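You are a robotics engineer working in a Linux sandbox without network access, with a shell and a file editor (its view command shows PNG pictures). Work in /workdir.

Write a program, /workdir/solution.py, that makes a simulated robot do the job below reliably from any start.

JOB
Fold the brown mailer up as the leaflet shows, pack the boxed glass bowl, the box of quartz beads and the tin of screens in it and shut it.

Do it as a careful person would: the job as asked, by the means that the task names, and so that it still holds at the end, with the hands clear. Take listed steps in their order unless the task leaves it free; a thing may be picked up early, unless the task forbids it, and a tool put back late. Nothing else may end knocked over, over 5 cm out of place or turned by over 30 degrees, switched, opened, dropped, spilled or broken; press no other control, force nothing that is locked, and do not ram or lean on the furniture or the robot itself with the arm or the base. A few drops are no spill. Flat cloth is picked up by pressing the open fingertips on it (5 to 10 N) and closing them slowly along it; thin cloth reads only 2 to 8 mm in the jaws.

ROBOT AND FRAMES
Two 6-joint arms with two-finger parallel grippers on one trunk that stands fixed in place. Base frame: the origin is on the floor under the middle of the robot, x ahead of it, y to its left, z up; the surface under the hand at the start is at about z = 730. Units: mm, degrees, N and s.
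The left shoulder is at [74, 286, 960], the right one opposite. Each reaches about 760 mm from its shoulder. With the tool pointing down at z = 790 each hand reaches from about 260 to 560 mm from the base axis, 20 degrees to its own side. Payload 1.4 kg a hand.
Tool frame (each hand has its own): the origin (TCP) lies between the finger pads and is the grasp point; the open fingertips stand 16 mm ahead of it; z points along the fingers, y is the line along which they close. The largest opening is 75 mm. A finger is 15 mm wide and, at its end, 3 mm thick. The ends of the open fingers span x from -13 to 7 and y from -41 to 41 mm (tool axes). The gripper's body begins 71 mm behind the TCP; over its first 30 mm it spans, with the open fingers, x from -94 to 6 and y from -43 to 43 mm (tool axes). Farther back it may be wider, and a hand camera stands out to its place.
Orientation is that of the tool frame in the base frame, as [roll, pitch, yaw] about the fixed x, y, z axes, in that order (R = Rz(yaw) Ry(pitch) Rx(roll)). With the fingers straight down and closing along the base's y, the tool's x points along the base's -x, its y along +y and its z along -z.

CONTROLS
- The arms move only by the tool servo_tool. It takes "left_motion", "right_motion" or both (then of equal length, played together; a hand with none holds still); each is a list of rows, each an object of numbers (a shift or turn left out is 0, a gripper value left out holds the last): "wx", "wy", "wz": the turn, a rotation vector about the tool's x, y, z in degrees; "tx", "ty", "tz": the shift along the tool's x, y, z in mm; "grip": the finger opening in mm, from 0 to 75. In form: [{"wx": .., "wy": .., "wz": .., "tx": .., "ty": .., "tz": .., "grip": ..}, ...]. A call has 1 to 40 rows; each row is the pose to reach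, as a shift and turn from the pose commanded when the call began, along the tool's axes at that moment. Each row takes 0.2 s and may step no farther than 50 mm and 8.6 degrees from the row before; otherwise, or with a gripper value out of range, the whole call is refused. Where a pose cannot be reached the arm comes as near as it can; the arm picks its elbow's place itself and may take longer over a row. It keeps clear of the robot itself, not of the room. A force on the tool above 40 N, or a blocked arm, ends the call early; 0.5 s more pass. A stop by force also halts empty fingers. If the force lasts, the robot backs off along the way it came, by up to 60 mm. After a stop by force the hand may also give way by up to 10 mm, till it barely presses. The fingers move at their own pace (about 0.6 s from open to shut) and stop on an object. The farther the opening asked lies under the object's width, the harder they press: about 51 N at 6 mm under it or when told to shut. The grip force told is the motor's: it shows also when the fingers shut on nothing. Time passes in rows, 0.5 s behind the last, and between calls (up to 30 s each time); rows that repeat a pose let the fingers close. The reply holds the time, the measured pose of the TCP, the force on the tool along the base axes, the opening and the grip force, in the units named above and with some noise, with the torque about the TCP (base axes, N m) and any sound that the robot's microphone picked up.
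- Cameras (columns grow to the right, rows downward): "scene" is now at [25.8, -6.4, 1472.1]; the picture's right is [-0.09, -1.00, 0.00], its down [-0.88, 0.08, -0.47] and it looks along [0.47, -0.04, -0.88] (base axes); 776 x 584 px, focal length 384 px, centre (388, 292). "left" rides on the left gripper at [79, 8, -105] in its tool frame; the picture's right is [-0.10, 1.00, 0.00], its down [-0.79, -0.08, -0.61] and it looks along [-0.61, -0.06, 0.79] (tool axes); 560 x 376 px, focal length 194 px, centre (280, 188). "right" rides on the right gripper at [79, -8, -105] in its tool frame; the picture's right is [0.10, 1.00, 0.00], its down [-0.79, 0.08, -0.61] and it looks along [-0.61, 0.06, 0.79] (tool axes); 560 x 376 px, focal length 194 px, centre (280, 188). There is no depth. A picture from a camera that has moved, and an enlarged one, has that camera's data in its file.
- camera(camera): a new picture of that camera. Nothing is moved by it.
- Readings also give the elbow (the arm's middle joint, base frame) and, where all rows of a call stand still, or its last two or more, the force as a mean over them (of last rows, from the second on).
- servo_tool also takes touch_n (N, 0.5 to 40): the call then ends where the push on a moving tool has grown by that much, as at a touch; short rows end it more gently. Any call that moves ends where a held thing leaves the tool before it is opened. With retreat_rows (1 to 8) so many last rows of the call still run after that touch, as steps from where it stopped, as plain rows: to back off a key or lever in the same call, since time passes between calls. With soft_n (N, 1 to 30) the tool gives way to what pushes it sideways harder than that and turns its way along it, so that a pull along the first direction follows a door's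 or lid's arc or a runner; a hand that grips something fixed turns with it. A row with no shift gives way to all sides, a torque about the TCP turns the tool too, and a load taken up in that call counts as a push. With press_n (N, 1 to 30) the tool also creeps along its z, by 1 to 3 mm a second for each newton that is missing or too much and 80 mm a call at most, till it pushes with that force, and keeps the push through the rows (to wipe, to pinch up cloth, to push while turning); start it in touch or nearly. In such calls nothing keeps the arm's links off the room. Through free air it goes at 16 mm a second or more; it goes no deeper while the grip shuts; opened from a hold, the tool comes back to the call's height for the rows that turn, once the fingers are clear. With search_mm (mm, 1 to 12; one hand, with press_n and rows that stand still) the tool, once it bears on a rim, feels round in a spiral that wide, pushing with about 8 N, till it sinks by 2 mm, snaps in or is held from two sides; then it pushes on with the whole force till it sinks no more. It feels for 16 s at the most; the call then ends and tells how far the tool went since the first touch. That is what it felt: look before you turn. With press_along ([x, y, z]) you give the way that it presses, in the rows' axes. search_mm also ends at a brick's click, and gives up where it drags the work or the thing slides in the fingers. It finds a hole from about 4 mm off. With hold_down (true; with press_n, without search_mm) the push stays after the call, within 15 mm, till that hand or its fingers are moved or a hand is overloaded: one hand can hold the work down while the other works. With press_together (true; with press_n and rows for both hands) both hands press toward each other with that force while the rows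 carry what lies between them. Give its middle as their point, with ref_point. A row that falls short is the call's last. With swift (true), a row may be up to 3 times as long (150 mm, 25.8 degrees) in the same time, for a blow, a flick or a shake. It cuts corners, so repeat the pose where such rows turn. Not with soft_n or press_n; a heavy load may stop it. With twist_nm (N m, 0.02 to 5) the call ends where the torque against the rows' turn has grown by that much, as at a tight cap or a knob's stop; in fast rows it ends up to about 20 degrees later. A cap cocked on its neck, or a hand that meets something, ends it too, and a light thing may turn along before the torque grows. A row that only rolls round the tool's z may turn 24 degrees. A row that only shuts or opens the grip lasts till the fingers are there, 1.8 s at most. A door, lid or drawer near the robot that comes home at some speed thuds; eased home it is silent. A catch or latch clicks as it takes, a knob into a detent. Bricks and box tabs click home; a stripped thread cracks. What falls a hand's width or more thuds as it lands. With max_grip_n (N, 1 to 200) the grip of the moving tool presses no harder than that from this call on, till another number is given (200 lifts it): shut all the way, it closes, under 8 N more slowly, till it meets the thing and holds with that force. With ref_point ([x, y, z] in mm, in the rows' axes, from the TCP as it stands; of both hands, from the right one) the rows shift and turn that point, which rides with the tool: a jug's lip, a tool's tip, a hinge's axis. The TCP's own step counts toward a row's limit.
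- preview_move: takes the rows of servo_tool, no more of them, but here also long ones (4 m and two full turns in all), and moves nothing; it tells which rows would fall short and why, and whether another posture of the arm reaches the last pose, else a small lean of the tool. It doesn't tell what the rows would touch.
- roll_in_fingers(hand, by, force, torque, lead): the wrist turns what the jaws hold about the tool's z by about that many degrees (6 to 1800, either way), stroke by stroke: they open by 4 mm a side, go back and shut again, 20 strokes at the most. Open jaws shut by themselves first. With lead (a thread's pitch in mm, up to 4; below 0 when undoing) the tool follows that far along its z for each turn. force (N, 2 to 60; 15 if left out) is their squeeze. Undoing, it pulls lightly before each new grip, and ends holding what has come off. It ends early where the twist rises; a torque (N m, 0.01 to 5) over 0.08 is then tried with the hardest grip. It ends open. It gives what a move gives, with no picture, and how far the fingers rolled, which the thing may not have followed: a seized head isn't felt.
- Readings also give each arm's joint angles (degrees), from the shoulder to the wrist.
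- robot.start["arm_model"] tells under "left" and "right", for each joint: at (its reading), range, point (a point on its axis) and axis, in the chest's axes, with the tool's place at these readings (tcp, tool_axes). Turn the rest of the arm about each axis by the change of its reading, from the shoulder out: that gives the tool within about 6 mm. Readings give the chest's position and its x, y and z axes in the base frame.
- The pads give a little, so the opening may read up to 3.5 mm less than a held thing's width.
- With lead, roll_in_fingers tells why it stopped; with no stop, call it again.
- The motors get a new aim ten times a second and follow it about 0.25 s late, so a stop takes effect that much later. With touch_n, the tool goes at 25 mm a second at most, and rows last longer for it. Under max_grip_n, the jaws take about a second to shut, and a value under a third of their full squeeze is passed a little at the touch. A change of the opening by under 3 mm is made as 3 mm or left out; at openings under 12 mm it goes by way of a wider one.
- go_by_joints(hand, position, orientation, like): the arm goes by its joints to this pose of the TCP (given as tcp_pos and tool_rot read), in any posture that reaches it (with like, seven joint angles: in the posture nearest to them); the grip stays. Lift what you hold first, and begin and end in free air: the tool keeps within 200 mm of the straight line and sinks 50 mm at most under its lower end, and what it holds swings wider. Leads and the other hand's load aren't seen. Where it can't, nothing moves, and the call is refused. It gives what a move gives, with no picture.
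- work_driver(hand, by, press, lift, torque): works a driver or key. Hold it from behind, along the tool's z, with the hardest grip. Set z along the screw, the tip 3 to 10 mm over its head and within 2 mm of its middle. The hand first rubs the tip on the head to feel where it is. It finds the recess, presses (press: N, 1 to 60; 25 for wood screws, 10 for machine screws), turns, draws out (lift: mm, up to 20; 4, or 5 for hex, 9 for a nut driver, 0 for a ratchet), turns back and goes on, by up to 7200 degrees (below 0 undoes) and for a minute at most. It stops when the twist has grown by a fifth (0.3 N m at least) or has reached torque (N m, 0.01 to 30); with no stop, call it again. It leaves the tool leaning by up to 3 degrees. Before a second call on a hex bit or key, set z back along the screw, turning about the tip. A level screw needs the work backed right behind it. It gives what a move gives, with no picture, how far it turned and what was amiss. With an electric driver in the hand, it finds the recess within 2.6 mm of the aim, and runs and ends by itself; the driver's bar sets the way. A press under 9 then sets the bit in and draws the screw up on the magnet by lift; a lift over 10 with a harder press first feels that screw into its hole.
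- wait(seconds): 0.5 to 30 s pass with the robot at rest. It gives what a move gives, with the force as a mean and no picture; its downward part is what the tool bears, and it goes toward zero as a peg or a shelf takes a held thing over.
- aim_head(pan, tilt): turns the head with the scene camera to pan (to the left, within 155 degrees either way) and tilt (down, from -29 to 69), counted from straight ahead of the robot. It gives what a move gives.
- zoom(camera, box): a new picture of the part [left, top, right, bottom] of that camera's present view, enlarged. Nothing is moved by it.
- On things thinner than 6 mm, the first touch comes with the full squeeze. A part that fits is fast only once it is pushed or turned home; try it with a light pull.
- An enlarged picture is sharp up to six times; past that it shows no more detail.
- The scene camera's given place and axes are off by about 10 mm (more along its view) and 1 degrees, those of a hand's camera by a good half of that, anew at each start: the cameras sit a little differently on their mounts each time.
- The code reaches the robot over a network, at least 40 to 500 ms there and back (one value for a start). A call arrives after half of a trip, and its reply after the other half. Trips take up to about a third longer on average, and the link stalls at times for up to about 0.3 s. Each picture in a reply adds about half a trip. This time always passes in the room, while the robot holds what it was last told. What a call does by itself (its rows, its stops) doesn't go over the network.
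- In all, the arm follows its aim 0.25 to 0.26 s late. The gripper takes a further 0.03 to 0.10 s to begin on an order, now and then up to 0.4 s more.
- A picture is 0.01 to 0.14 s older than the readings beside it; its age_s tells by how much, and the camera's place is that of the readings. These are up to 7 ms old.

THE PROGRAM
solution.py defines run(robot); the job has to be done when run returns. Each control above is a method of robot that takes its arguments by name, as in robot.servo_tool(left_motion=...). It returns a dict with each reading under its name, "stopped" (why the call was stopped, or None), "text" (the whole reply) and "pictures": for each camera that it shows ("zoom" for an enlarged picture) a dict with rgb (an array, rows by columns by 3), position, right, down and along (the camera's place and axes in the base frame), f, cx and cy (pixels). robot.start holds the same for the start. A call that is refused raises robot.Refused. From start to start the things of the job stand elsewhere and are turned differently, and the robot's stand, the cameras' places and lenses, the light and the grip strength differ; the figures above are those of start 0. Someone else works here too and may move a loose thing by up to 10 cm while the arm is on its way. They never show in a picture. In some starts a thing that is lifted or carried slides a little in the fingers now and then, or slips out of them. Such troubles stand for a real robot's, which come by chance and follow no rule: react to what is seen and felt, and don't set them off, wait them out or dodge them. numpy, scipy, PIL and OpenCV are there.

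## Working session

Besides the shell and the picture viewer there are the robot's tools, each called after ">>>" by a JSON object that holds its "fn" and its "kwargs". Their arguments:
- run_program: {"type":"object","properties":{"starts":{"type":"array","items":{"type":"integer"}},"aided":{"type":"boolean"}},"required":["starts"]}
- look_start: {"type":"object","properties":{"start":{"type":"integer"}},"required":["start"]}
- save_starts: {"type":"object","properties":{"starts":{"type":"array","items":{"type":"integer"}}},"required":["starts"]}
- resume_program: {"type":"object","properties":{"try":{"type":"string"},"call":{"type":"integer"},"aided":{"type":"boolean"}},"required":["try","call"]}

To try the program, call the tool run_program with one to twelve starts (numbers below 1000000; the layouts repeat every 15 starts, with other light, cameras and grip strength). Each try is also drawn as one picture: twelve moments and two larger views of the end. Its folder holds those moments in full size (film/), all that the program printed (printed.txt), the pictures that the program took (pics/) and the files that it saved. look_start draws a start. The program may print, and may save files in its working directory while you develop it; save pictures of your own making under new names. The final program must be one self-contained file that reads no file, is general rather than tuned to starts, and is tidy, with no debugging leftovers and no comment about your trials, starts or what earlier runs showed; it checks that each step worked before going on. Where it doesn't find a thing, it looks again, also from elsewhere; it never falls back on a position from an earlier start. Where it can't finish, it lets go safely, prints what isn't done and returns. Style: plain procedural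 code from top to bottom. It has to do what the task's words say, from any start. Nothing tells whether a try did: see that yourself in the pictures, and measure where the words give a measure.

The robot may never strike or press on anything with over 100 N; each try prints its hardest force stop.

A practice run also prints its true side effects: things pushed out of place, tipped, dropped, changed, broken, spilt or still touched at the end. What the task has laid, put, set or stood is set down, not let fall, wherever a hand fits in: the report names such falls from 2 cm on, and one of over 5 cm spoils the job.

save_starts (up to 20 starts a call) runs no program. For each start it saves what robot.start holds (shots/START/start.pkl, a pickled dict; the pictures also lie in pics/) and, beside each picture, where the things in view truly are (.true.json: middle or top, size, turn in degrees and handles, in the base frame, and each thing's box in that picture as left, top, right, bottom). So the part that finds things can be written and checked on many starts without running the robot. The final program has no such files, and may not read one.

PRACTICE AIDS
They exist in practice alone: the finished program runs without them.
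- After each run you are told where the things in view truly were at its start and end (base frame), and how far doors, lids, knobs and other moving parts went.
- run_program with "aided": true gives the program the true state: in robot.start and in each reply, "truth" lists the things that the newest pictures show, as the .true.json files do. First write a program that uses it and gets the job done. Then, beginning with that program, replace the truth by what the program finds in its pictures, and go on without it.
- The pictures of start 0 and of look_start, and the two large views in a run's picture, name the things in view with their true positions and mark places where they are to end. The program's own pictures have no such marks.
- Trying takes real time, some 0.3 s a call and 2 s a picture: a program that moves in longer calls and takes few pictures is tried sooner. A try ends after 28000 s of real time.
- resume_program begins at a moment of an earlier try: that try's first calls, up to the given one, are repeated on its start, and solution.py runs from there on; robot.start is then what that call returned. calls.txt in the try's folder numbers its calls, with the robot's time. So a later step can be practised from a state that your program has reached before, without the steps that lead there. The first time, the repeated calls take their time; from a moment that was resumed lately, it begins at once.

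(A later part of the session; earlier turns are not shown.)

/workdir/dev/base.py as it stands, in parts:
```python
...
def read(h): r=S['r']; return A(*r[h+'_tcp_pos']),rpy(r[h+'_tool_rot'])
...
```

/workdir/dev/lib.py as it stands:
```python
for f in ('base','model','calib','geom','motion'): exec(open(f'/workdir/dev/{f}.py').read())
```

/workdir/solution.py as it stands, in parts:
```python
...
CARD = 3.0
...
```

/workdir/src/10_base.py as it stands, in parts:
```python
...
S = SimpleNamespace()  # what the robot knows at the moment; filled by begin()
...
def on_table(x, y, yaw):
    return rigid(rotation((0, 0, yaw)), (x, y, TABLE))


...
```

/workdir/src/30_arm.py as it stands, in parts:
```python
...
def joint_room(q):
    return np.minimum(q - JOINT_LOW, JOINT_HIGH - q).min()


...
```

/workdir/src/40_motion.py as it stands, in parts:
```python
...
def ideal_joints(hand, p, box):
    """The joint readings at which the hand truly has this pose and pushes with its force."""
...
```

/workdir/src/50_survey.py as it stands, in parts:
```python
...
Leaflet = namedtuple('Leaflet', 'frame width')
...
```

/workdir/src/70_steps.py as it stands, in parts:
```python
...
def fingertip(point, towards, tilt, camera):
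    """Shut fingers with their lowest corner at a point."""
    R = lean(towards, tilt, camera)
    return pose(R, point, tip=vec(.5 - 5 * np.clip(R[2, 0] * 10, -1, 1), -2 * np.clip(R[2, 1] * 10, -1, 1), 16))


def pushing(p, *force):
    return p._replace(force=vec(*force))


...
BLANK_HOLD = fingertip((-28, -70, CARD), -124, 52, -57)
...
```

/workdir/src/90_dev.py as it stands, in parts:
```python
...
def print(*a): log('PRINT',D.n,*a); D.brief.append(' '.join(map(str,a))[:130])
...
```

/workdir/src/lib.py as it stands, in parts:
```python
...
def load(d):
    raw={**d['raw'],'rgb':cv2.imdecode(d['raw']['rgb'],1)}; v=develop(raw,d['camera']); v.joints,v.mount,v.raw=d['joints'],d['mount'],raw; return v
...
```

```bash
cd /workdir; cat src/60_look.py src/80_run.py src/90_dev.py; cat src/lib.py src/lk.py src/sum.py src/mk.sh
```

```text
# ---------------------------------------------------------------------------------------------- watching the mailer

def cut_edges():
    """For each panel, points on the middle of its cut edges and their normals."""
    edges = {}
    for name, panel in PANELS.items():
        points, normals = border(panel.outline, 4)
        free = depth_in_blank(points + normals * .6) < 0
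        edges[name] = np.insert(points[free], 2, CARD / 2, axis=1), np.insert(normals[free], 2, 0, axis=1)
    return edges


CUT_EDGES = cut_edges()
PANEL_SOLIDS = {name: np.array([(*p, z) for z in (0, CARD) for p in panel.outline]) for name, panel in PANELS.items()}
PANEL_BOUNDS = np.array([(np.min(p.outline, axis=0), np.max(p.outline, axis=0)) for p in PANELS.values()])
DEGREES_PER_MM = {'back': .35, 'lid': .45, 'left outer': .6, 'right outer': .6}


def arms_in(view):
    mask = np.zeros(view.card.shape, 'u1')
    for hand in HANDS:
        balls = present_balls(hand)
        depths = (balls[:, :3] - view.camera[:3, 3]) @ view.camera[:3, 2]
        for pixel, depth, radius in zip(project(view, balls[:, :3]), depths, balls[:, 3]):
            if depth > 45 and np.abs(pixel).max() < 5000:
                cv2.circle(mask, (int(pixel[0]), int(pixel[1])), int((radius * 1.15 + 3) * view.f / depth), 1, -1)
    return mask > 0


def weigh(view):
    """Adds to a view how much each pixel speaks for card, and for one of its dark, fluted cut edges."""
    view.scale = np.linalg.norm(S.box[:3, 3] - view.camera[:3, 3]) / view.f
    brightness = view.rgb[..., 0]
    evidence = np.clip((view.red + .02) / .1, -1, 1)
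    evidence[(view.red > -.12) & ((view.blue > -.1) | (view.blue < -.7))] = -.3
    view.open = ~arms_in(view)
    view.evidence = evidence * np.where(view.open | (view.card + view.mat > 0), 1, 0).astype('f4')
    kernel = np.ones((2 * round(3 / view.scale) + 1,) * 2, 'u1')
    around = cv2.morphologyEx(brightness, cv2.MORPH_CLOSE, kernel)
    fluted = np.clip((1 - brightness / around) / .3, 0, 1) * (cv2.blur(view.card, kernel.shape) > .3)
    view.fluted = (cv2.GaussianBlur(fluted, (0, 0), 1 / view.scale) - .15) * view.open
    return view


def silhouette(view, frames):
    mask = np.zeros(view.card.shape, 'u1')
    for name, T in frames.items():
        corners = np.int32(np.clip(project(view, put(T, PANEL_SOLIDS[name])), -4000, 4000) * 16)
        cv2.fillConvexPoly(mask, cv2.convexHull(corners), 1, shift=4)
    return mask


def edge_support(view, frames):
    """The length of the cut edges in sight that the picture bears out, less the length that it doesn't."""
    points = np.vstack([put(T, CUT_EDGES[name][0]) for name, T in frames.items()])
    normals = np.vstack([CUT_EDGES[name][1] @ T[:3, :3].T for name, T in frames.items()])
    eye = view.camera[:3, 3]
    facing = np.clip(((eye - points) * normals).sum(axis=1) / np.linalg.norm(eye - points, axis=1) / .3, 0, 1)
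    points, facing = points[facing > 0], facing[facing > 0]
    stack = np.array(list(frames.values()))
    local = (np.r_[[eye], points] - stack[:, None, :3, 3]) @ stack[:, :3, :3] - (0, 0, CARD / 2)
    eyes, local = local[:, :1], local[:, 1:]
    crossing = local + (eyes - local) * (local[..., 2:] / (local[..., 2:] - eyes[..., 2:] + 1e-9))
    hidden = ((local[..., 2] * eyes[..., 2] < 0) & (np.abs(local[..., 2]) > 1)
              & ((crossing[..., :2] > PANEL_BOUNDS[:, :1]) & (crossing[..., :2] < PANEL_BOUNDS[:, 1:])).all(axis=2))
    return 4 * (sample(view.fluted, project(view, points)) * facing)[~hidden.any(axis=0)].sum()


def likeness(views, state):
    box = on_table(state['x'], state['y'], state['yaw'])
    frames = {name: box @ T for name, T in fold(state).items()}
    total = 0
    for view in views:
        mask = silhouette(view, frames)
        total += cv2.mean(view.evidence, mask)[0] * cv2.countNonZero(mask) * view.scale ** 2
        total += 8 * edge_support(view, frames)
    return total


def fit_mailer(views, free, guesses):
    """Moves the model until it is most like the views. `guesses` are sets of angles to try besides the known ones."""
    state = {**S.angles, **dict(zip(('x', 'y', 'yaw'), place_of(S.box)))}
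    scales = {'x': 1, 'y': 1, 'yaw': .35, **{name: DEGREES_PER_MM.get(name, 1) for name in free}}

    def merit(trial):
        return likeness(views, trial) - sum(np.hypot(1, trial[name] - S.angles[name]) for name in free) * .7

    def climb(state, names, steps):
        best = merit(state)
        for step in steps:
            for _ in range(6):
                before = best
                for name, sign in itertools.product(names, (1, -1)):
                    trial = {**state, name: state[name] + sign * step * scales[name]}
                    value = merit(trial)
                    if value > best:
                        state, best = trial, value
                if best == before:
                    break
        return state

    for names, steps in ((['x', 'y', 'yaw'] + [name for name in free if name in ('front', 'back')], (18, 6, 2)),
                         (list(scales), (3, 1.2, .5))):
        state = climb(max([state] + [{**state, **guess} for guess in guesses], key=merit), names, steps)
    return state


def misfit(view):
    """The share of the model's outline that holds mat in the view."""
    mask = silhouette(view, {name: S.box @ T for name, T in fold(S.angles).items()})
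    rim = (cv2.erode(mask, np.ones((5, 5), 'u1')) > cv2.erode(mask, np.ones((25, 25), 'u1'))) & view.open
    return 1 - view.card[rim].mean() if rim.sum() > 1000 else 1


def angles_between(name, low, high):
    return [{name: angle} for angle in np.arange(low, high + .1, 2.5)]


def look(guesses=(), hands=()):
    """Finds where the mailer lies and how far its loose panels stand, from a new picture."""
    free = sorted(S.loose | {name for guess in guesses for name in guess})
    for margin in (35, 130, 260):
        before = S.box
        dots = np.vstack([mailer_dots(S.box, {**S.angles, **guess})[::15] for guess in [{}, *guesses[::8]]])
        views = [close_view(np.r_[dots + (margin, margin, 0), dots - (margin, margin, 0)])]
        views = [weigh(view) for view in views + [hand_view(hand) for hand in hands]]
        state = fit_mailer(views, free, guesses)
        S.box = on_table(state['x'], state['y'], state['yaw'])
        S.angles.update({name: state[name] for name in free})
        if misfit(views[0]) < .2 and np.linalg.norm((S.box - before)[:, 3]) < margin:
            return
    raise Trouble('the mailer does not look as it should')


# ---------------------------------------------------------------------------------------------- the three things

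def item_colour(view, name):
    if name == 'boxed glass bowl':
        return (view.red > .1) & (view.blue > .3)
    if name == 'box of quartz beads':
        return (view.red < -.55) & (view.blue > -.12)
    return (view.blue < -.75) & (view.red > -.15)


def item_in(view, name, near=None):
    """An item's place (x, y, yaw) by its coloured sides and white label, or None."""
    item = ITEMS[name]
    colour = item_colour(view, name)
    pixels = np.argwhere(colour)[:, ::-1]
    points = back_project(view, pixels, TABLE + item.height * .7)
    low, high = S.table.min(axis=0) - 20, S.table.max(axis=0) + 20
    keep = ((points[:, :2] > low) & (points[:, :2] < high)).all(axis=1) & (leaflet_gap(points) > 5)
    if near is not None:
        keep &= np.linalg.norm(points[:, :2] - near[:2], axis=1) < 170
    pixels, points = pixels[keep], points[keep]
    if len(points) < 12:
        return None
    some = points[::len(points) // 200 + 1]
    together = np.linalg.norm(points - some[(cdist(some, some) < 45).sum(axis=1).argmax()], axis=1) < 75
    middle = (points[together].min(axis=0) + points[together].max(axis=0)) / 2
    around = np.zeros(colour.shape, 'u1')
    ring = [(*middle[:2], TABLE + item.height) + heading(a) * item.length * .9 for a in range(0, 360, 20)]
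    cv2.fillPoly(around, [np.int32(project(view, ring))], 1)
    grey = (around > 0) & (np.abs(view.red) < .12) & (view.blue > -.3) & (view.blue < .25)
    pale = grey & (view.rgb[..., 1] > .5 * np.percentile(np.r_[view.rgb[grey, 1], 0], 90))
    count, labels, stats, _ = cv2.connectedComponentsWithStats(pale.astype('u1'), connectivity=4)
    found = []
    for i in 1 + np.flatnonzero(stats[1:, cv2.CC_STAT_AREA] > 30):
        face = back_project(view, np.argwhere(labels == i)[:, ::-1], TABLE + item.height)
        centre, (a, b), yaw = cv2.minAreaRect(np.float32(face[:, :2]))
        found.append((np.hypot(max(a, b) - item.label[0], min(a, b) - item.label[1])
                      + np.linalg.norm(centre - middle[:2]) / 4, *centre, wrap(yaw if a > b else yaw + 90, 180)))
    return vec(*min(found)[1:]) if found and min(found)[0] < 16 else None


def table_view():
    return close_view(np.insert(S.table, 2, TABLE, axis=1))


def hides(hand, point):
    balls, eye = present_balls(hand), (S.scene_error @ S.overview.given)[:3, 3]
    return (np.linalg.norm(np.cross(balls[:, :3] - eye, unit(point - eye)), axis=1) - balls[:, 3]).min() < 32


def find_item(name):
    """Looks for an item where it lay, then all over the table, then with the hands out of the way."""
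    for attempt in range(4):
        if attempt == 2:
            for hand in HANDS:
                park(hand)
        place = S.items.get(name) if attempt == 0 else item_in(table_view(), name)
        for _ in range(2):
            if place is not None:
                near, middle = place, vec(*place[:2], TABLE + 15)
                for hand in HANDS:
                    if hides(hand, middle):
                        park(hand)
                place = item_in(close_view(middle + [(110, 110, 0), (-110, -110, 0)]), name, near)
                if place is not None and np.linalg.norm((place - near)[:2]) < 25:
                    S.items[name] = place
                    return place
    raise Trouble(f'the {name} is not in sight')
# ---------------------------------------------------------------------------------------------- the job

class Unfinished(Exception):
    """A step could not be done."""


def begin(robot):
    S.robot, S.reply = robot, robot.start
    S.aim, S.aim_exact = {}, {}
    S.error = {hand: USUAL_ERROR for hand in HANDS}
    S.views = {hand: [] for hand in HANDS}
    S.start_view = {hand: hand_picture(hand, robot.start['pictures'][hand]) for hand in HANDS}
    S.angles = {name: 0 for name in PANELS if name != 'floor'}
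    S.loose, S.items, S.carried = set(), {}, None
    for hand in HANDS:
        take_reading_as_aim(hand)


def let_go():
    """Sets down what is carried, opens the jaws and draws both hands back."""
    for hand in HANDS:
        try:
            here = Pose(tool_now(hand), 0, TIP, None)
            if S.carried and hand == 'right' and jaws(hand) > 10:
                here = shifted(here, (0, 0, 8 - put(here.frame, TIP)[2]))
                go(hand, here, step=8)
            if put(here.frame, TIP)[2] < 290 and np.linalg.norm(here.frame[:2, 3]) < 320 or S.carried:
                here = here._replace(width=min(75, jaws(hand) + 24 * (jaws(hand) > .8)))
                go(hand, here, here, here, shifted(drawn_back(here, 40), (0, 0, 15)), step=10, max_grip_n=200)
        except Trouble as trouble:
            print(f'While letting go: {trouble}')
    S.carried = None


def achieve(what, act, done, guesses=(), tries=3, hands=()):
    """Does a step and looks at the result, until `done` holds; after the last try `done` may be lenient."""
    for left in reversed(range(tries)):
        try:
            act()
        except Trouble as trouble:
            print(f'While trying to {what}: {trouble}')
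            let_go()
        try:
            stand_by()
            look(guesses, hands)
            if done(left == 0):
                return
        except Trouble as trouble:
            print(f'After trying to {what}: {trouble}')
    raise Unfinished(what)


def keep_at(wanted, poses=()):
    goal = working_place(wanted, poses)
    if not lies_at(goal, poses):
        achieve('move the mailer', lambda: move_mailer(goal), lambda last: last or lies_at(goal, poses), tries=2)


def get_ready():
    """Finds everything, learns the arms' errors, and makes room for the folding."""
    survey()
    view = table_view()
    S.items = {name: place for name in ITEMS if (place := item_in(view, name)) is not None}
    calibrate(6)
    for name in sorted(ITEMS, key=lambda name: -find_item(name)[1]):
        if in_the_way(S.items[name]):
            achieve(f'set the {name} aside', lambda: set_aside(name), lambda last: not in_the_way(find_item(name)) or last)
    look()
    if prising_room(place_of(S.box)) < 0:
        achieve('slide the blank within reach', slide_blank, lambda last: prising_room(place_of(S.box)) > -4 * last, tries=6)
    calibrate(5)


def fold_walls():
    S.loose.add('back')
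    achieve('raise the back wall', raise_back_wall, lambda last: S.angles['back'] > 70,
            angles_between('back', 0, 90), tries=5)
    S.loose.add('front')
    achieve('crease the front wall', break_front_crease, lambda last: S.angles['front'] > 9,
            angles_between('front', 0, 40))
    keep_at(FOLDING_PLACE)
    S.loose |= {'left front ear', 'right front ear'}
    achieve('raise the front wall', raise_front_wall, lambda last: S.angles['front'] > (72 if last else 81),
            angles_between('front', 0, 95))


def fold_all_ears():
    for hand in ('right', 'left'):
        ears = [f'{hand} front ear', f'{hand} back ear']
        keep_at(FOLDING_PLACE, [ear_push(hand, 'back', a, 15) for a in (0, 30, 60) if hand == 'right'])
        S.loose |= set(ears)
        achieve(f'fold the {hand} ears in', lambda: fold_ears(hand), lambda last: min(map(S.angles.get, ears)) > 66 - 8 * last,
                [guess for ear in ears for guess in angles_between(ear, -30, 110)])


def fold_side_walls():
    for hand in HANDS:
        name = f'{hand} outer'
        keep_at(FOLDING_PLACE)
        S.loose.add(name)
        achieve(f'crease the {hand} side wall', lambda: break_side_crease(hand), lambda last: S.angles[name] > 9,
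                angles_between(name, 0, 30))
    for hand, act in (('right', close_right_side), ('left', close_left_side)):
        keep_at(FOLDING_PLACE)
        guesses = [side_angles(hand, outer, roll) for outer in (16, *range(40, 91, 10)) for roll in range(0, 181, 20)]
        achieve(f'lock the {hand} side wall', act, lambda last: roll_of(hand) > 160 and S.angles[f'{hand} outer'] > 82, guesses)
        S.angles.update({**side_angles(hand, 89.5, 180), f'{hand} front ear': 89.5, f'{hand} back ear': 89.5})
        S.loose = {name for name in S.loose if not name.startswith(hand)}
    S.angles.update(front=89, back=89)
    S.loose = set()


def pack_items():
    keep_at(PACKING_PLACE)
    for name in ITEMS:
        achieve(f'pack the {name}', lambda: pack(name), lambda last: find_item(name) is not None and in_mailer(name), tries=4)


def close_mailer():
    keep_at(PACKING_PLACE)
    for hand in HANDS:
        name = f'{hand} wing'
        S.loose.add(name)
        achieve(f'fold the {hand} wing', lambda: fold_wing(hand), lambda last: S.angles[name] > (78 if last else 86),
                angles_between(name, 0, 110))
    S.loose |= {'tuck', 'lid'}
    achieve('fold the tuck flap', fold_tuck, lambda last: S.angles['tuck'] > 38, angles_between('tuck', 0, 70))
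    guesses = [{'lid': lid, 'tuck': tuck} for lid in range(0, 91, 6) for tuck in (50, 70, 90)]
    achieve('shut the lid', shut_lid, lambda last: S.angles['lid'] > 85, guesses, hands=HANDS)


def run(robot):
    begin(robot)
    try:
        get_ready()
        fold_walls()
        fold_all_ears()
        fold_side_walls()
        pack_items()
        close_mailer()
        print('The mailer is folded, packed and shut.')
    except Unfinished as step:
        print(f'Not done: could not {step}, nor do what follows it.')
    except Trouble as trouble:
        print(f'Not done: {trouble}.')
        let_go()


# ================================================================ DEV ONLY
import pickle, time, traceback, sys, builtins, copy
DEV_LINE=sys._getframe().f_lineno
np.set_printoptions(precision=1,suppress=True,linewidth=200)
cv2.setNumThreads(1)
D=SimpleNamespace(n=0,ang={},box=None,told={},toldb=None,log=open('log.txt','w'),t0=time.time(),things={},T0=np.eye(4),looks=0,views=[],skip=None,brief=[],help=True,aided=False,stop=None)
def log(*a): builtins.print(*a,file=D.log,flush=True)
def print(*a): log('PRINT',D.n,*a); D.brief.append(' '.join(map(str,a))[:130])
NAMES={'front wall':'front','back wall':'back','lid':'lid','tuck flap':'tuck'}
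for _h in HANDS: NAMES.update({f'{_h} {k}':f'{_h} {v}' for k,v in (('front ear','front ear'),('back ear','back ear'),('outer wall','outer'),('wall top','top'),('inner wall','inner'),('lid wing','wing'))})
def short(n): return n[0].upper()+''.join(w[0] for w in n.split()[1:]) if ' ' in n else n
def absorb(r):
    t={t['name']:t for t in r.get('truth',[])}; D.aided|=bool(t)
    D.ang.update({NAMES[k[13:]]:v['now'] for k,v in t.items() if 'now' in v and k[13:] in NAMES})
    if 'brown mailer' in t:
        m=t['brown mailer']; pts=[((0,0),m['centre'])]+[(p,t['brown mailer '+n]['pivot']) for n,p in (('front wall',(-61.5,0)),('back wall',(61.5,0)),('left outer wall',(0,98)),('right outer wall',(0,-98))) if 'brown mailer '+n in t]
        y=m['yaw']+90; R=rotation((0,0,y))[:2,:2]; c=np.mean([np.array(q[:2])-R@p for p,q in pts],0)
        if len(pts)>3:
            a=np.array([p for p,q in pts],float); b=np.array([q[:2] for p,q in pts],float); a-=a.mean(0); b-=b.mean(0); y2=np.degrees(np.arctan2((a[:,0]*b[:,1]-a[:,1]*b[:,0]).sum(),(a*b).sum())); y+=np.clip(wrap(y2-y),-.5,.5)*.6
        D.box=vec(*c,wrap(y)); D.tilt=m['tilt']
    for n in list(ITEMS)+['mailer leaflet']:
        if n in t:
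            p=vec(*t[n]['centre'],t[n]['yaw'],t[n]['tilt']); o=D.things.get(n); D.things[n]=p
            if o is not None and np.linalg.norm((p-o)[:3])>3 and S.__dict__.get('carried')!=n and not(n in S.items and in_mailer(n)): log('THING MOVED',D.n,n,o,p,site())
def world(p): return place_of(D.T0@on_table(*p))
def site(k=3): return '<'.join([f'{f.name}:{f.lineno}' for f in traceback.extract_stack()[::-1] if f.filename.endswith('solution.py') and f.lineno<DEV_LINE and f.name not in ('call','play','go','swing','travel','<lambda>','achieve','run')][:k])
_call=call
def call(name,**kw):
    try: r=_call(name,**kw)
    except Trouble as e: log('REFUSED',D.n,site(),str(e)[:200]); raise
    D.n+=1; absorb(r)
    ex=[l[:110] for l in r['text'].split('\n') if l and not l.startswith(('left_','right_','chest','head','clock','left joints','right joints','stops so','truth'))]
    if ex and name in('servo_tool','wait','go_by_joints'): log('   !',D.n,*ex)
    if r.get('stopped'): log('STOP',D.n,site(),r['stopped'][:70])
    return r
def state():
    ch={k:v for k,v in D.ang.items() if abs(v-D.told.get(k,0))>1.4}; D.told.update(ch); s=' '.join(f'{short(k)}={v:.0f}' for k,v in ch.items())
    if D.box is not None and (D.toldb is None or np.abs(D.box-D.toldb).max()>1.3): D.toldb=D.box; s+=f' box{world(D.box).round().astype(int)}'+(f't{D.tilt}' if D.tilt else '')
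    return s
_go,_travel,_wait=go,travel,wait
def go(hand,*poses,**kw):
    room=min(joint_room(ideal_joints(hand,p,S.box)) for p in poses)
    try: _go(hand,*poses,**kw)
    finally:
        p=poses[-1]; log(D.n,site(1),hand[0],put(p.frame,p.tip).round().astype(int),'e',miss_of(hand,p).round().astype(int),'F',(S.box[:3,:3].T@S.reply[hand+'_ft_force']).round().astype(int),f'w{jaws(hand):.1f}',state(),f'ROOM{room:.0f}' if room<2 else '')
def travel(hand,p):
    t=time.process_time(); _travel(hand,p); s=state(); t=time.process_time()-t
    if s or t>3: log(D.n,'travel',site(2),hand[0],s,f'{t:.0f}s')
def wait(seconds):
    _wait(seconds); s=state()
    if s: log(D.n,'wait',s)
def keep(name,obj): pickle.dump(obj,open(name+'.pkl','wb'))
_develop=develop
def develop(picture,camera):
    v=_develop(picture,camera); v.raw={k:picture[k] for k in ('rgb','position','right','down','along','f','cx','cy')}; D.views=D.views[-5:]+[v]; return v
def light(v): return dict(raw={**v.raw,'rgb':cv2.imencode('.jpg',v.raw['rgb'],[cv2.IMWRITE_JPEG_QUALITY,97,cv2.IMWRITE_JPEG_SAMPLING_FACTOR,cv2.IMWRITE_JPEG_SAMPLING_FACTOR_444])[1]},camera=v.camera,joints=getattr(v,'joints',None),mount=getattr(v,'mount',None))
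def load(d):
    v=develop({**d['raw'],'rgb':cv2.imdecode(d['raw']['rgb'],1)},d['camera']); v.joints,v.mount=d['joints'],d['mount']; return v
def snap():
    s={k:copy.deepcopy(v) for k,v in S.__dict__.items() if k not in('robot','reply','views','start_view','overview','leaflet')}
    s.update(leaflet=tuple(S.leaflet),reply={k:v for k,v in S.reply.items() if k.startswith(HANDS)}); return s
_survey,_fit_errors,_look,_find_item,_achieve,_keep_at,_get_ready,_run,_hand_view=survey,fit_errors,look,find_item,achieve,keep_at,get_ready,run,hand_view
def survey():
    _survey(); keep('overview',light(S.overview))
    if D.aided: D.T0=S.box@inverse(on_table(*D.box))
    log('SURVEY',place_of(S.box),D.box,'leaflet',put(S.leaflet.frame,(0,S.leaflet.width/2,0)),place_of(S.leaflet.frame)[2].round(),'table',S.table.min(0),S.table.max(0))
def fit_errors():
    B=S.box; t=time.process_time(); _fit_errors(); D.T0=S.box@inverse(B)@D.T0
    log('CALIB',D.n,[len(v) for v in S.views.values()],place_of(S.box),D.box,f'{time.process_time()-t:.0f}s')
def look(guesses=(),hands=()):
    before=snap(); t=time.process_time(); D.views=[]; bad=None
    try: _look(guesses,hands)
    except Trouble as e: bad=e
    t=time.process_time()-t; D.looks+=1; free=sorted(S.loose|{n for g in guesses for n in g})
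    keep(f'look{D.looks:02d}',dict(S=before,views=[light(v) for v in D.views[:1+len(hands)]],guesses=guesses,box=world(D.box) if D.aided else None,ang=dict(D.ang),fit=(place_of(S.box),dict(S.angles)),where=site(),what=D.__dict__.get('what')))
    if not D.aided:
        log('LOOK',D.looks,D.n,place_of(S.box),*[f'{short(k)}={S.angles[k]:.0f}' for k in free],f'{t:.0f}s',bad or '')
        if bad: raise bad
        return
    e=place_of(S.box)-world(D.box); ea={k:S.angles[k]-D.ang.get(k,0) for k in S.angles}
    wrong=bad or np.abs(e/(3.5,3.5,1.7)).max()>1 or any(abs(ea[k])>(4 if k in('front','back','lid') else 7) for k in free)
    log('LOOK',D.looks,D.n,'WRONG' if wrong else 'ok','e',e,*[f'{short(k)}={D.ang.get(k,0):.0f}{v:+.0f}' for k,v in ea.items() if k in free or abs(v)>4],f'{t:.0f}s',bad or '')
    if wrong and D.help: S.box=on_table(*world(D.box)); S.angles.update({k:D.ang.get(k,0) for k in free})
    elif bad: raise bad
def item_err(name,p):
    e=p-world(D.things[name][[0,1,3]]); e[2]=wrap(e[2],180)*(name!='tin of screens'); return e
def find_item(name):
    p=_find_item(name); e=item_err(name,p) if name in D.things else None; log('ITEM',D.n,name,p,e)
    if e is not None and np.abs(e).max()>3.5:
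        keep(f'item{D.n}',dict(S=snap(),view=light(D.views[-1]),name=name,true=p-e))
        if D.help: p=S.items[name]=p-e
    return p
_item_in=item_in
def item_in(view,name,near=None):
    p=_item_in(view,name,near)
    if getattr(view,'joints',None) is not None:
        log('HANDITEM',D.n,name,p,item_err(name,p) if p is not None and name in D.things else None); keep(f'hand{D.n}',dict(S=snap(),view=light(view),name=name,near=near,true=world(D.things[name][[0,1,3]]) if name in D.things else None))
    return p
def keep_at(*a):
    if not D.skip: _keep_at(*a)
def get_ready():
    if not D.skip: _get_ready()
def achieve(what,act,done,*a,**k):
    if D.skip:
        if what!=D.skip[1]: return
        c=pickle.load(open(f'/workdir/runs/{D.skip[0]}/at {what}.pkl','rb')); r=S.reply; S.__dict__.update(c['S']); S.reply=r; S.leaflet=Leaflet(*S.leaflet); D.__dict__.update(c['D']); D.skip=None
        S.overview=load(pickle.load(open(c['ov'],'rb')) if isinstance(c['ov'],str) else c['ov'])
    if what==D.stop: raise Unfinished('(dev stop) '+what)
    keep('at '+what,dict(S=snap(),D={k:D.__dict__[k] for k in('n','ang','box','things','T0','tilt') if k in D.__dict__},ov=light(S.overview)))
    D.what=what; n=[0]; log('STEP',D.n,what,f"clock {S.reply['clock']:.0f} real {time.time()-D.t0:.0f} cpu {time.process_time():.0f}",place_of(S.box))
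    def act2(): n[0]+=1; log('TRY',n[0],what); act()
    _achieve(what,act2,done,*a,**k)
    if n[0]>1: D.brief.append(f'{what} x{n[0]}')
def run(robot):
    try: _run(robot)
    except Exception: log(traceback.format_exc()); D.brief.append(traceback.format_exc()[-300:])
    log('END',D.n,f"clock {S.reply['clock']:.0f} real {time.time()-D.t0:.0f} cpu {time.process_time():.0f}",{short(k):round(v) for k,v in D.ang.items()})
    builtins.print(' | '.join(D.brief[-2:]))
import glob,time,pickle,json,sys
for f in sorted(glob.glob('/workdir/src/[1-8]*.py')): exec(compile(open(f).read(),f,'exec'))
np.set_printoptions(precision=1,suppress=True,linewidth=200)
def load(d):
    raw={**d['raw'],'rgb':cv2.imdecode(d['raw']['rgb'],1)}; v=develop(raw,d['camera']); v.joints,v.mount,v.raw=d['joints'],d['mount'],raw; return v
def show(ims,cols=3,w=520):
    ims=[cv2.resize(np.ascontiguousarray(i),(w,int(w*.72)),interpolation=cv2.INTER_AREA) for i in ims]; ims+=[ims[0]*0]*(-len(ims)%cols)
    cv2.imwrite('/tmp/a.png',np.vstack([np.hstack(ims[i:i+cols]) for i in range(0,len(ims),cols)])[...,::-1])
exec(open('/workdir/src/lib.py').read())
def get(f):
    x=pickle.load(open(f,'rb')); S.__dict__.update(x['S']); S.leaflet=Leaflet(*S.leaflet); x['V']=[weigh(load(v)) for v in x['views']]
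    x['free']=sorted(S.loose|{n for g in x['guesses'] for n in g}); x['true']={**S.angles,**x['ang'],**dict(zip(('x','y','yaw'),x['box']))} if x['box'] is not None else None; return x
def draw(v,st,c,im):
    B=on_table(st['x'],st['y'],st['yaw'])
    for n,T in fold(st).items(): cv2.polylines(im,[np.int32(project(v,put(B@T,np.insert(np.array(PANELS[n].outline,float),2,1.5,axis=1)))*16)],True,c,1,cv2.LINE_AA,4)
    return im
def short(n): return n[0].upper()+''.join(w[0] for w in n.split()[1:]) if ' ' in n else n
import sys,glob,re
run=sys.argv[1]; mode=sys.argv[2] if len(sys.argv)>2 else 'bad'
for f in sorted(glob.glob(f'/workdir/runs/{run}_*/log.txt')):
    L=open(f).read().split('\n'); print('==',f.split('/')[3], 'looks',sum(l.startswith('LOOK') for l in L),'wrong',sum('WRONG' in l for l in L)); what=''
    for l in L:
        if l.startswith('STEP'): what=' '.join(l.split(' clock')[0].split()[2:])
        if mode=='bad' and (l.startswith(('STOP','REFUSED','PRINT','THING','Trace')) or (l.startswith('TRY') and not l.startswith('TRY 1') and 'back wall' not in l)): print('  ',re.sub(r' +',' ',l)[:150])
        if mode=='look' and 'WRONG' in l: print('  ',what[:22],re.sub(r' +',' ',l[5:].replace('WRONG ',''))[:150])
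        if mode not in('bad','look') and re.search(mode,l): print('  ',re.sub(r' +',' ',l)[:150])
#!/bin/sh
# mk.sh dev -> with dev hooks; mk.sh -> final program
cd /workdir/src
if [ "$1" = dev ]; then cat [1-8]*.py 9*.py > ../solution.py; else cat [1-8]*.py | python3 -c "import sys; print(sys.stdin.read().rstrip())" > ../solution.py; fi
python3 -m py_compile ../solution.py
```

```bash
cd /workdir; ls runs | tail -20; ls runs/083_start15 | head -40; nproc
```

```text
076_start0
077_start0
078_start0
079_start0
080_start0
081_start0
082_start2
082_start4
083_start15
083_start16
083_start17
083_start18
083_start19
083_start20
083_start22
083_start23
083_start24
083_start26
083_start27
083_start29
at raise the back wall.pkl
at set the boxed glass bowl aside.pkl
at slide the blank within reach.pkl
calls.txt
film
film.png
hand59.pkl
log.txt
look01.pkl
look02.pkl
look03.pkl
look04.pkl
look05.pkl
look06.pkl
look07.pkl
look08.pkl
overview.pkl
pics
printed.txt
solution.py
2
```

```bash
cd /workdir; for s in 15 17 20 16 22; do echo == $s; awk '/STEP.*raise the back wall/{p=1} /STEP.*crease the front/{p=0} p' runs/083_start$s/log.txt | sed 's/  */ /g' | cut -c1-150 | head -24; done
```

```text
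== 15
STEP 115 raise the back wall clock 222 real 282 cpu 23 [385. 125.8 9.2]
TRY 1 raise the back wall
117 hold_down:1128 r [-28 -70 3] e [-1 0 0] F [-2 -2 3] w0.0 
118 hold_down:1129 r [-28 -70 3] e [-3 -4 -5] F [-4 -3 12] w0.0 
120 prise_lid:1323 l [236 118 0] e [-5 2 0] F [-7 1 9] w0.0 
121 prise_lid:1324 r [-28 -70 3] e [-1 -3 -3] F [-3 -1 11] w0.0 
122 prise_lid:1325 l [229 116 0] e [-2 2 -1] F [ 6 5 10] w0.0 
123 prise_lid:1327 l [226 116 32] e [-4 1 -4] F [10 2 -3] w0.0 back=5 Lw=4 lid=5 
124 prise_lid:1327 l [203 116 90] e [-30 -9 -9] F [ 6 0 -1] w0.0 back=0 Lw=0 lid=-0 
125 prise_lid:1329 l [241 120 20] e [-3 -2 1] F [-8 1 2] w0.0 
127 prise_lid:1323 l [236 118 0] e [-6 1 0] F [0 1 9] w0.0 
128 prise_lid:1324 r [-28 -70 3] e [ 0 -3 -3] F [-2 -1 8] w0.0 
129 prise_lid:1325 l [229 116 0] e [-4 0 -1] F [4 3 8] w0.0 
130 prise_lid:1327 l [226 116 32] e [-5 0 -6] F [11 3 -2] w0.0 back=5 Lw=3 lid=4 box[384 126 10] 
131 prise_lid:1327 l [203 116 90] e [-31 -8 -9] F [ 3 -1 -1] w0.0 back=0 Lw=0 lid=-1 
132 prise_lid:1329 l [241 120 20] e [-3 -3 1] F [-2 0 0] w0.0 
134 prise_lid:1323 l [236 118 0] e [-5 2 0] F [-1 1 9] w0.0 
135 prise_lid:1324 r [-28 -70 3] e [ 0 -3 -3] F [-1 0 8] w0.0 
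136 prise_lid:1325 l [229 116 0] e [-3 -1 -1] F [4 4 8] w0.0 
137 prise_lid:1327 l [226 116 32] e [-6 -1 -5] F [ 6 2 -2] w0.0 back=5 Lw=3 lid=4 
138 prise_lid:1327 l [203 116 90] e [-31 -8 -8] F [ 8 -1 -1] w0.0 back=-0 Lw=1 lid=0 box[382 127 11] 
139 prise_lid:1329 l [241 120 20] e [-1 0 2] F [-8 0 2] w0.0 
140 lift_off:1133 r [-28 -70 10] e [0 1 0] F [ 1 0 -4] w0.0 
141 lift_off:1134 r [-28 -70 70] e [ 0 1 -1] F [ 3 0 -4] w0.0 
== 17
STEP 165 raise the back wall clock 320 real 403 cpu 27 [386.7 183.6 23.2]
TRY 1 raise the back wall
167 hold_down:1128 r [-28 -70 3] e [-1 -1 0] F [-4 -1 3] w0.0 
168 hold_down:1129 r [-28 -70 3] e [-4 -3 -5] F [-4 -3 15] w0.0 
170 prise_lid:1323 l [236 118 0] e [-5 2 -1] F [-6 2 8] w0.0 
171 prise_lid:1324 r [-28 -70 3] e [-1 -3 -4] F [-3 -1 10] w0.0 
172 prise_lid:1325 l [229 116 0] e [-3 1 -2] F [7 4 8] w0.0 
173 prise_lid:1327 l [226 116 32] e [-5 0 -5] F [ 8 1 -3] w0.0 back=6 Lw=4 lid=5 
174 prise_lid:1327 l [203 116 90] e [-30 -9 -7] F [ 5 -1 -1] w0.0 back=0 Lw=0 lid=-0 
175 prise_lid:1329 l [241 120 20] e [0 0 1] F [-6 1 1] w0.0 
177 prise_lid:1323 l [236 118 0] e [-5 1 -1] F [-7 2 6] w0.0 
178 prise_lid:1324 r [-28 -70 3] e [ 0 -3 -4] F [-2 -1 10] w0.0 
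179 prise_lid:1325 l [229 116 0] e [-4 0 -2] F [6 4 8] w0.0 
180 prise_lid:1327 l [226 116 32] e [-6 -1 -5] F [ 9 3 -2] w0.0 back=6 Lw=3 lid=5 
181 prise_lid:1327 l [203 116 90] e [-30 -9 -7] F [4 0 0] w0.0 back=0 Lw=1 lid=-0 
182 prise_lid:1329 l [241 120 20] e [-1 -1 1] F [-7 1 2] w0.0 
184 prise_lid:1323 l [236 118 0] e [-6 1 -1] F [4 0 8] w0.0 
185 prise_lid:1324 r [-28 -70 3] e [ 0 -3 -4] F [-2 -1 9] w0.0 
186 prise_lid:1325 l [229 116 0] e [-4 0 -2] F [8 4 7] w0.0 
187 prise_lid:1327 l [226 116 32] e [-7 -1 -6] F [ 7 3 -2] w0.0 back=5 Lw=3 lid=5 box[385 182 25] 
188 prise_lid:1327 l [203 116 90] e [-30 -9 -7] F [ 5 1 -1] w0.0 back=0 Lw=1 lid=-0 
189 prise_lid:1329 l [241 120 20] e [-1 -1 2] F [-7 1 2] w0.0 
190 lift_off:1133 r [-28 -70 10] e [ 1 -1 -1] F [ 0 0 -2] w0.0 
191 lift_off:1134 r [-28 -70 70] e [ 1 -1 -1] F [ 1 1 -2] w0.0 
== 20
STEP 114 raise the back wall clock 233 real 341 cpu 22 [372.1 104.9 11.1]
TRY 1 raise the back wall
116 hold_down:1128 r [-28 -70 3] e [ 1 -1 1] F [-1 -2 4] w0.0 
117 hold_down:1129 r [-28 -70 3] e [-3 -2 -3] F [ 0 -1 13] w0.0 
119 prise_lid:1323 l [236 118 0] e [-5 2 -1] F [-7 1 8] w0.0 
120 prise_lid:1324 r [-28 -70 3] e [ 0 -3 -2] F [-5 -2 14] w0.0 
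121 prise_lid:1325 l [229 116 0] e [-5 -1 -2] F [0 5 7] w0.0 
122 prise_lid:1327 l [226 116 32] e [-5 0 -6] F [ 7 4 -3] w0.0 back=5 Lw=4 lid=5 
123 prise_lid:1327 l [203 116 90] e [-30 -8 -8] F [ 2 -1 -1] w0.0 back=0 Lw=0 lid=-1 
124 prise_lid:1329 l [241 120 20] e [-1 0 1] F [-8 0 2] w0.0 
126 prise_lid:1323 l [236 118 0] e [-5 2 -1] F [3 0 7] w0.0 
127 prise_lid:1324 r [-28 -70 3] e [ 1 -3 -2] F [-2 -1 10] w0.0 
128 prise_lid:1325 l [229 116 0] e [-4 1 -2] F [8 3 7] w0.0 
129 prise_lid:1327 l [226 116 32] e [-6 0 -5] F [10 3 -2] w0.0 back=6 Lw=4 lid=5 
130 prise_lid:1327 l [203 116 90] e [-29 -8 -7] F [ 8 -1 -2] w0.0 back=0 Lw=1 lid=-0 
131 prise_lid:1329 l [241 120 20] e [0 0 2] F [-8 1 2] w0.0 
133 prise_lid:1323 l [236 118 0] e [-5 1 -1] F [2 0 8] w0.0 
134 prise_lid:1324 r [-28 -70 3] e [ 1 -3 -2] F [-1 0 10] w0.0 
135 prise_lid:1325 l [229 116 0] e [-6 -2 -2] F [4 4 6] w0.0 
136 prise_lid:1327 l [226 116 32] e [-6 -1 -6] F [ 4 3 -2] w0.0 back=5 Lw=3 lid=5 box[370 105 13] 
137 prise_lid:1327 l [203 116 90] e [-30 -8 -8] F [ 6 0 -1] w0.0 back=0 Lw=1 lid=-1 
138 prise_lid:1329 l [241 120 20] e [-3 -1 1] F [-8 1 2] w0.0 
139 lift_off:1133 r [-28 -70 10] e [ 0 -1 -1] F [ 0 0 -4] w0.0 
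140 lift_off:1134 r [-28 -70 70] e [-1 0 0] F [ 2 2 -4] w0.0 
== 16
STEP 224 raise the back wall clock 396 real 494 cpu 31 [362.9 138. 6.4]
TRY 1 raise the back wall
226 hold_down:1128 r [-28 -70 3] e [0 0 2] F [0 0 3] w0.0 
227 hold_down:1129 r [-28 -70 3] e [-2 -3 -3] F [-1 0 12] w0.0 
229 prise_lid:1323 l [236 118 0] e [-5 1 0] F [1 1 9] w0.0 
230 prise_lid:1324 r [-28 -70 3] e [ 0 -3 -2] F [-5 -5 14] w0.0 
231 prise_lid:1325 l [229 116 0] e [-2 0 -1] F [8 5 7] w0.0 
232 prise_lid:1327 l [226 116 32] e [-3 0 -5] F [11 3 -2] w0.0 Lw=4 back=5 lid=5 
233 prise_lid:1327 l [203 116 90] e [-4 1 -4] F [8 4 0] w0.0 Lw=11 back=21 lid=14 
235 prise_lid:1332 l [237 118 1] e [-1 0 2] F [-3 0 1] w0.0 Lw=-0 back=5 lid=-2 
236 raise_back_wall:1346 r [-28 -70 3] e [-2 -2 -3] F [2 4 6] w0.0 
237 raise_back_wall:1347 l [228 116 2] e [ 1 -2 -1] F [8 3 1] w0.0 
239 raise_back_wall:1348 l [-49 116 106] e [-3 0 -1] F [3 0 1] w0.0 Lw=4 back=131 lid=8 box[359 139 9] 
241 raise_back_wall:1350 l [135 187 176] e [0 1 0] F [-7 -2 -2] w0.0 Lw=2 back=74 lid=1 
242 lift_off:1133 r [-28 -70 10] e [-1 -1 -1] F [2 2 0] w0.0 
243 lift_off:1134 r [-28 -70 70] e [-1 0 0] F [ 0 0 -4] w0.0 
LOOK 9 246 ok e [0.2 0.1 0.1] back=74+2 0s 
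== 22
STEP 189 raise the back wall clock 454 real 611 cpu 55 [358.8 216.7 10.8]
TRY 1 raise the back wall
191 hold_down:1128 r [-28 -70 3] e [1 0 0] F [-2 -2 3] w0.0 
192 hold_down:1129 r [-28 -70 3] e [-3 -3 -5] F [ 0 0 12] w0.0 
194 prise_lid:1323 l [236 118 0] e [-4 1 0] F [-8 0 8] w0.0 
195 prise_lid:1324 r [-28 -70 3] e [-1 -4 -5] F [-2 0 11] w0.0 
196 prise_lid:1325 l [229 116 0] e [-1 0 -1] F [7 5 8] w0.0 
197 prise_lid:1327 l [226 116 32] e [-4 0 -5] F [10 3 -2] w0.0 back=5 Lw=4 lid=5 
198 prise_lid:1327 l [203 116 90] e [-31 -8 -8] F [ 6 0 -1] w0.0 back=-0 Lw=0 lid=0 
199 prise_lid:1329 l [241 120 20] e [ 0 -1 3] F [-8 0 1] w0.0 
201 prise_lid:1323 l [236 118 0] e [-5 -1 0] F [-8 0 8] w0.0 
202 prise_lid:1324 r [-28 -70 3] e [-1 -4 -5] F [-2 1 10] w0.0 
203 prise_lid:1325 l [229 116 0] e [-2 -1 -1] F [3 2 7] w0.0 
204 prise_lid:1327 l [226 116 32] e [-4 -1 -5] F [ 7 3 -2] w0.0 back=5 Lw=3 lid=4 
205 prise_lid:1327 l [203 116 90] e [-32 -9 -8] F [6 1 0] w0.0 back=-0 Lw=1 lid=0 box[357 216 12] 
206 prise_lid:1329 l [241 120 20] e [-3 -3 3] F [-5 -1 2] w0.0 
208 prise_lid:1323 l [236 118 0] e [-5 -1 0] F [-7 0 6] w0.0 
209 prise_lid:1324 r [-28 -70 3] e [-1 -4 -5] F [-1 0 10] w0.0 
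210 prise_lid:1325 l [229 116 0] e [-2 -2 -1] F [8 4 7] w0.0 
211 prise_lid:1327 l [226 116 32] e [-5 -1 -5] F [ 8 3 -2] w0.0 back=5 Lw=4 lid=5 
212 prise_lid:1327 l [203 116 90] e [-6 0 -4] F [ 8 3 -1] w0.0 back=22 Lw=6 lid=13 box[355 217 13] 
214 prise_lid:1332 l [237 118 1] e [0 0 3] F [0 1 2] w0.0 back=5 Lw=0 lid=-2 
215 raise_back_wall:1346 r [-28 -70 3] e [-2 -3 -5] F [ 1 2 10] w0.0 
216 raise_back_wall:1347 l [228 116 2] e [-2 -2 -2] F [-1 2 1] w0.0 
```

```bash
cd /workdir; cat > /tmp/t1.py <<'E'
exec(open('/workdir/src/lib.py').read())
c=pickle.load(open('/workdir/runs/083_start15/at raise the back wall.pkl','rb')); S.__dict__.update(c['S']); S.leaflet=Leaflet(*S.leaflet)
for place in [(385,126,9),(387,184,23),(372,105,11),(363,138,6),(359,217,11),(440,250,10),(440,280,30),(350,280,0)]:
    box=on_table(*place); out=[]
    for name,p in [('old',BLANK_HOLD)]+[(f'{x},{y},{t}',fingertip((x,y,CARD),-118,t,-85)) for x,y in ((20,44),(10,10),(0,-20)) for t in (25,38,50)]:
        out.append(f'{name}:{joint_room(ideal_joints("right",pushing(p,4.7,1.6,-14),box)):.0f}')
    print(place,*out)
E
python3 /tmp/t1.py; grep -h "STEP.*raise the back" runs/083_start*/log.txt | sed 's/.*cpu//' ; cat src/50_survey.py | head -190 | grep -n "^def \|^[A-Z]"
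```

```text
(385, 126, 9) old:41 20,44,25:28 20,44,38:55 20,44,50:62 10,10,25:45 10,10,38:65 10,10,50:67 0,-20,25:57 0,-20,38:70 0,-20,50:61
(387, 184, 23) old:35 20,44,25:-18 20,44,38:32 20,44,50:52 10,10,25:15 10,10,38:45 10,10,50:59 0,-20,25:32 0,-20,38:55 0,-20,50:62
(372, 105, 11) old:35 20,44,25:42 20,44,38:64 20,44,50:66 10,10,25:55 10,10,38:69 10,10,50:62 0,-20,25:66 0,-20,38:67 0,-20,50:55
(363, 138, 6) old:39 20,44,25:29 20,44,38:55 20,44,50:63 10,10,25:46 10,10,38:66 10,10,50:67 0,-20,25:58 0,-20,38:70 0,-20,50:59
(359, 217, 11) old:51 20,44,25:-28 20,44,38:22 20,44,50:47 10,10,25:-4 10,10,38:41 10,10,50:57 0,-20,25:27 0,-20,38:54 0,-20,50:62
(440, 250, 10) old:48 20,44,25:-62 20,44,38:-35 20,44,50:-14 10,10,25:-46 10,10,38:-20 10,10,50:25 0,-20,25:-32 0,-20,38:13 0,-20,50:41
(440, 280, 30) old:30 20,44,25:-71 20,44,38:-48 20,44,50:-29 10,10,25:-59 10,10,38:-36 10,10,50:-18 0,-20,25:-49 0,-20,38:-26 0,-20,50:8
(350, 280, 0) old:61 20,44,25:-56 20,44,38:-29 20,44,50:10 10,10,25:-39 10,10,38:-7 10,10,50:36 0,-20,25:-24 0,-20,38:28 0,-20,50:51
 23 [385.  125.8   9.2]
 31 [362.9 138.    6.4]
 27 [386.7 183.6  23.2]
 32 [411.4 212.3   9.2]
 22 [372.1 104.9  11.1]
 55 [358.8 216.7  10.8]
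 23 [382.7 113.8  21.2]
 35 [383.5 188.2  10. ]
 38 [364.1 171.3   5.2]
 47 [357.4 192.3   6.1]
 22 [399.1 119.8  28.6]
3:MAP_STEP, MAP_CORNER, MAP_SIZE = 3, vec(120, -720), (310, 500)
4:Leaflet = namedtuple('Leaflet', 'frame width')
7:def given_camera(picture):
11:def develop(picture, camera):
26:def project(view, points, camera=None):
32:def back_project(view, pixels, z):
37:def sample(image, pixels, outside=0):
41:def scene_view():
47:def close_view(points):
57:def hand_picture(hand, picture):
65:def hand_view(hand):
70:def table_map(view, image):
76:def map_points(mask):
80:def largest_patch(mask):
85:def opened(mask, size):
91:def find_table(view):
98:def find_leaflet(view):
116:def find_blank(view):
135:def picture_normals(view, points, along, outward, camera=None):
143:def card_ends(view, pixels, normals, reach):
157:def camera_from_blank(view, reaches=(14, 9, 6, 3, 3)):
```

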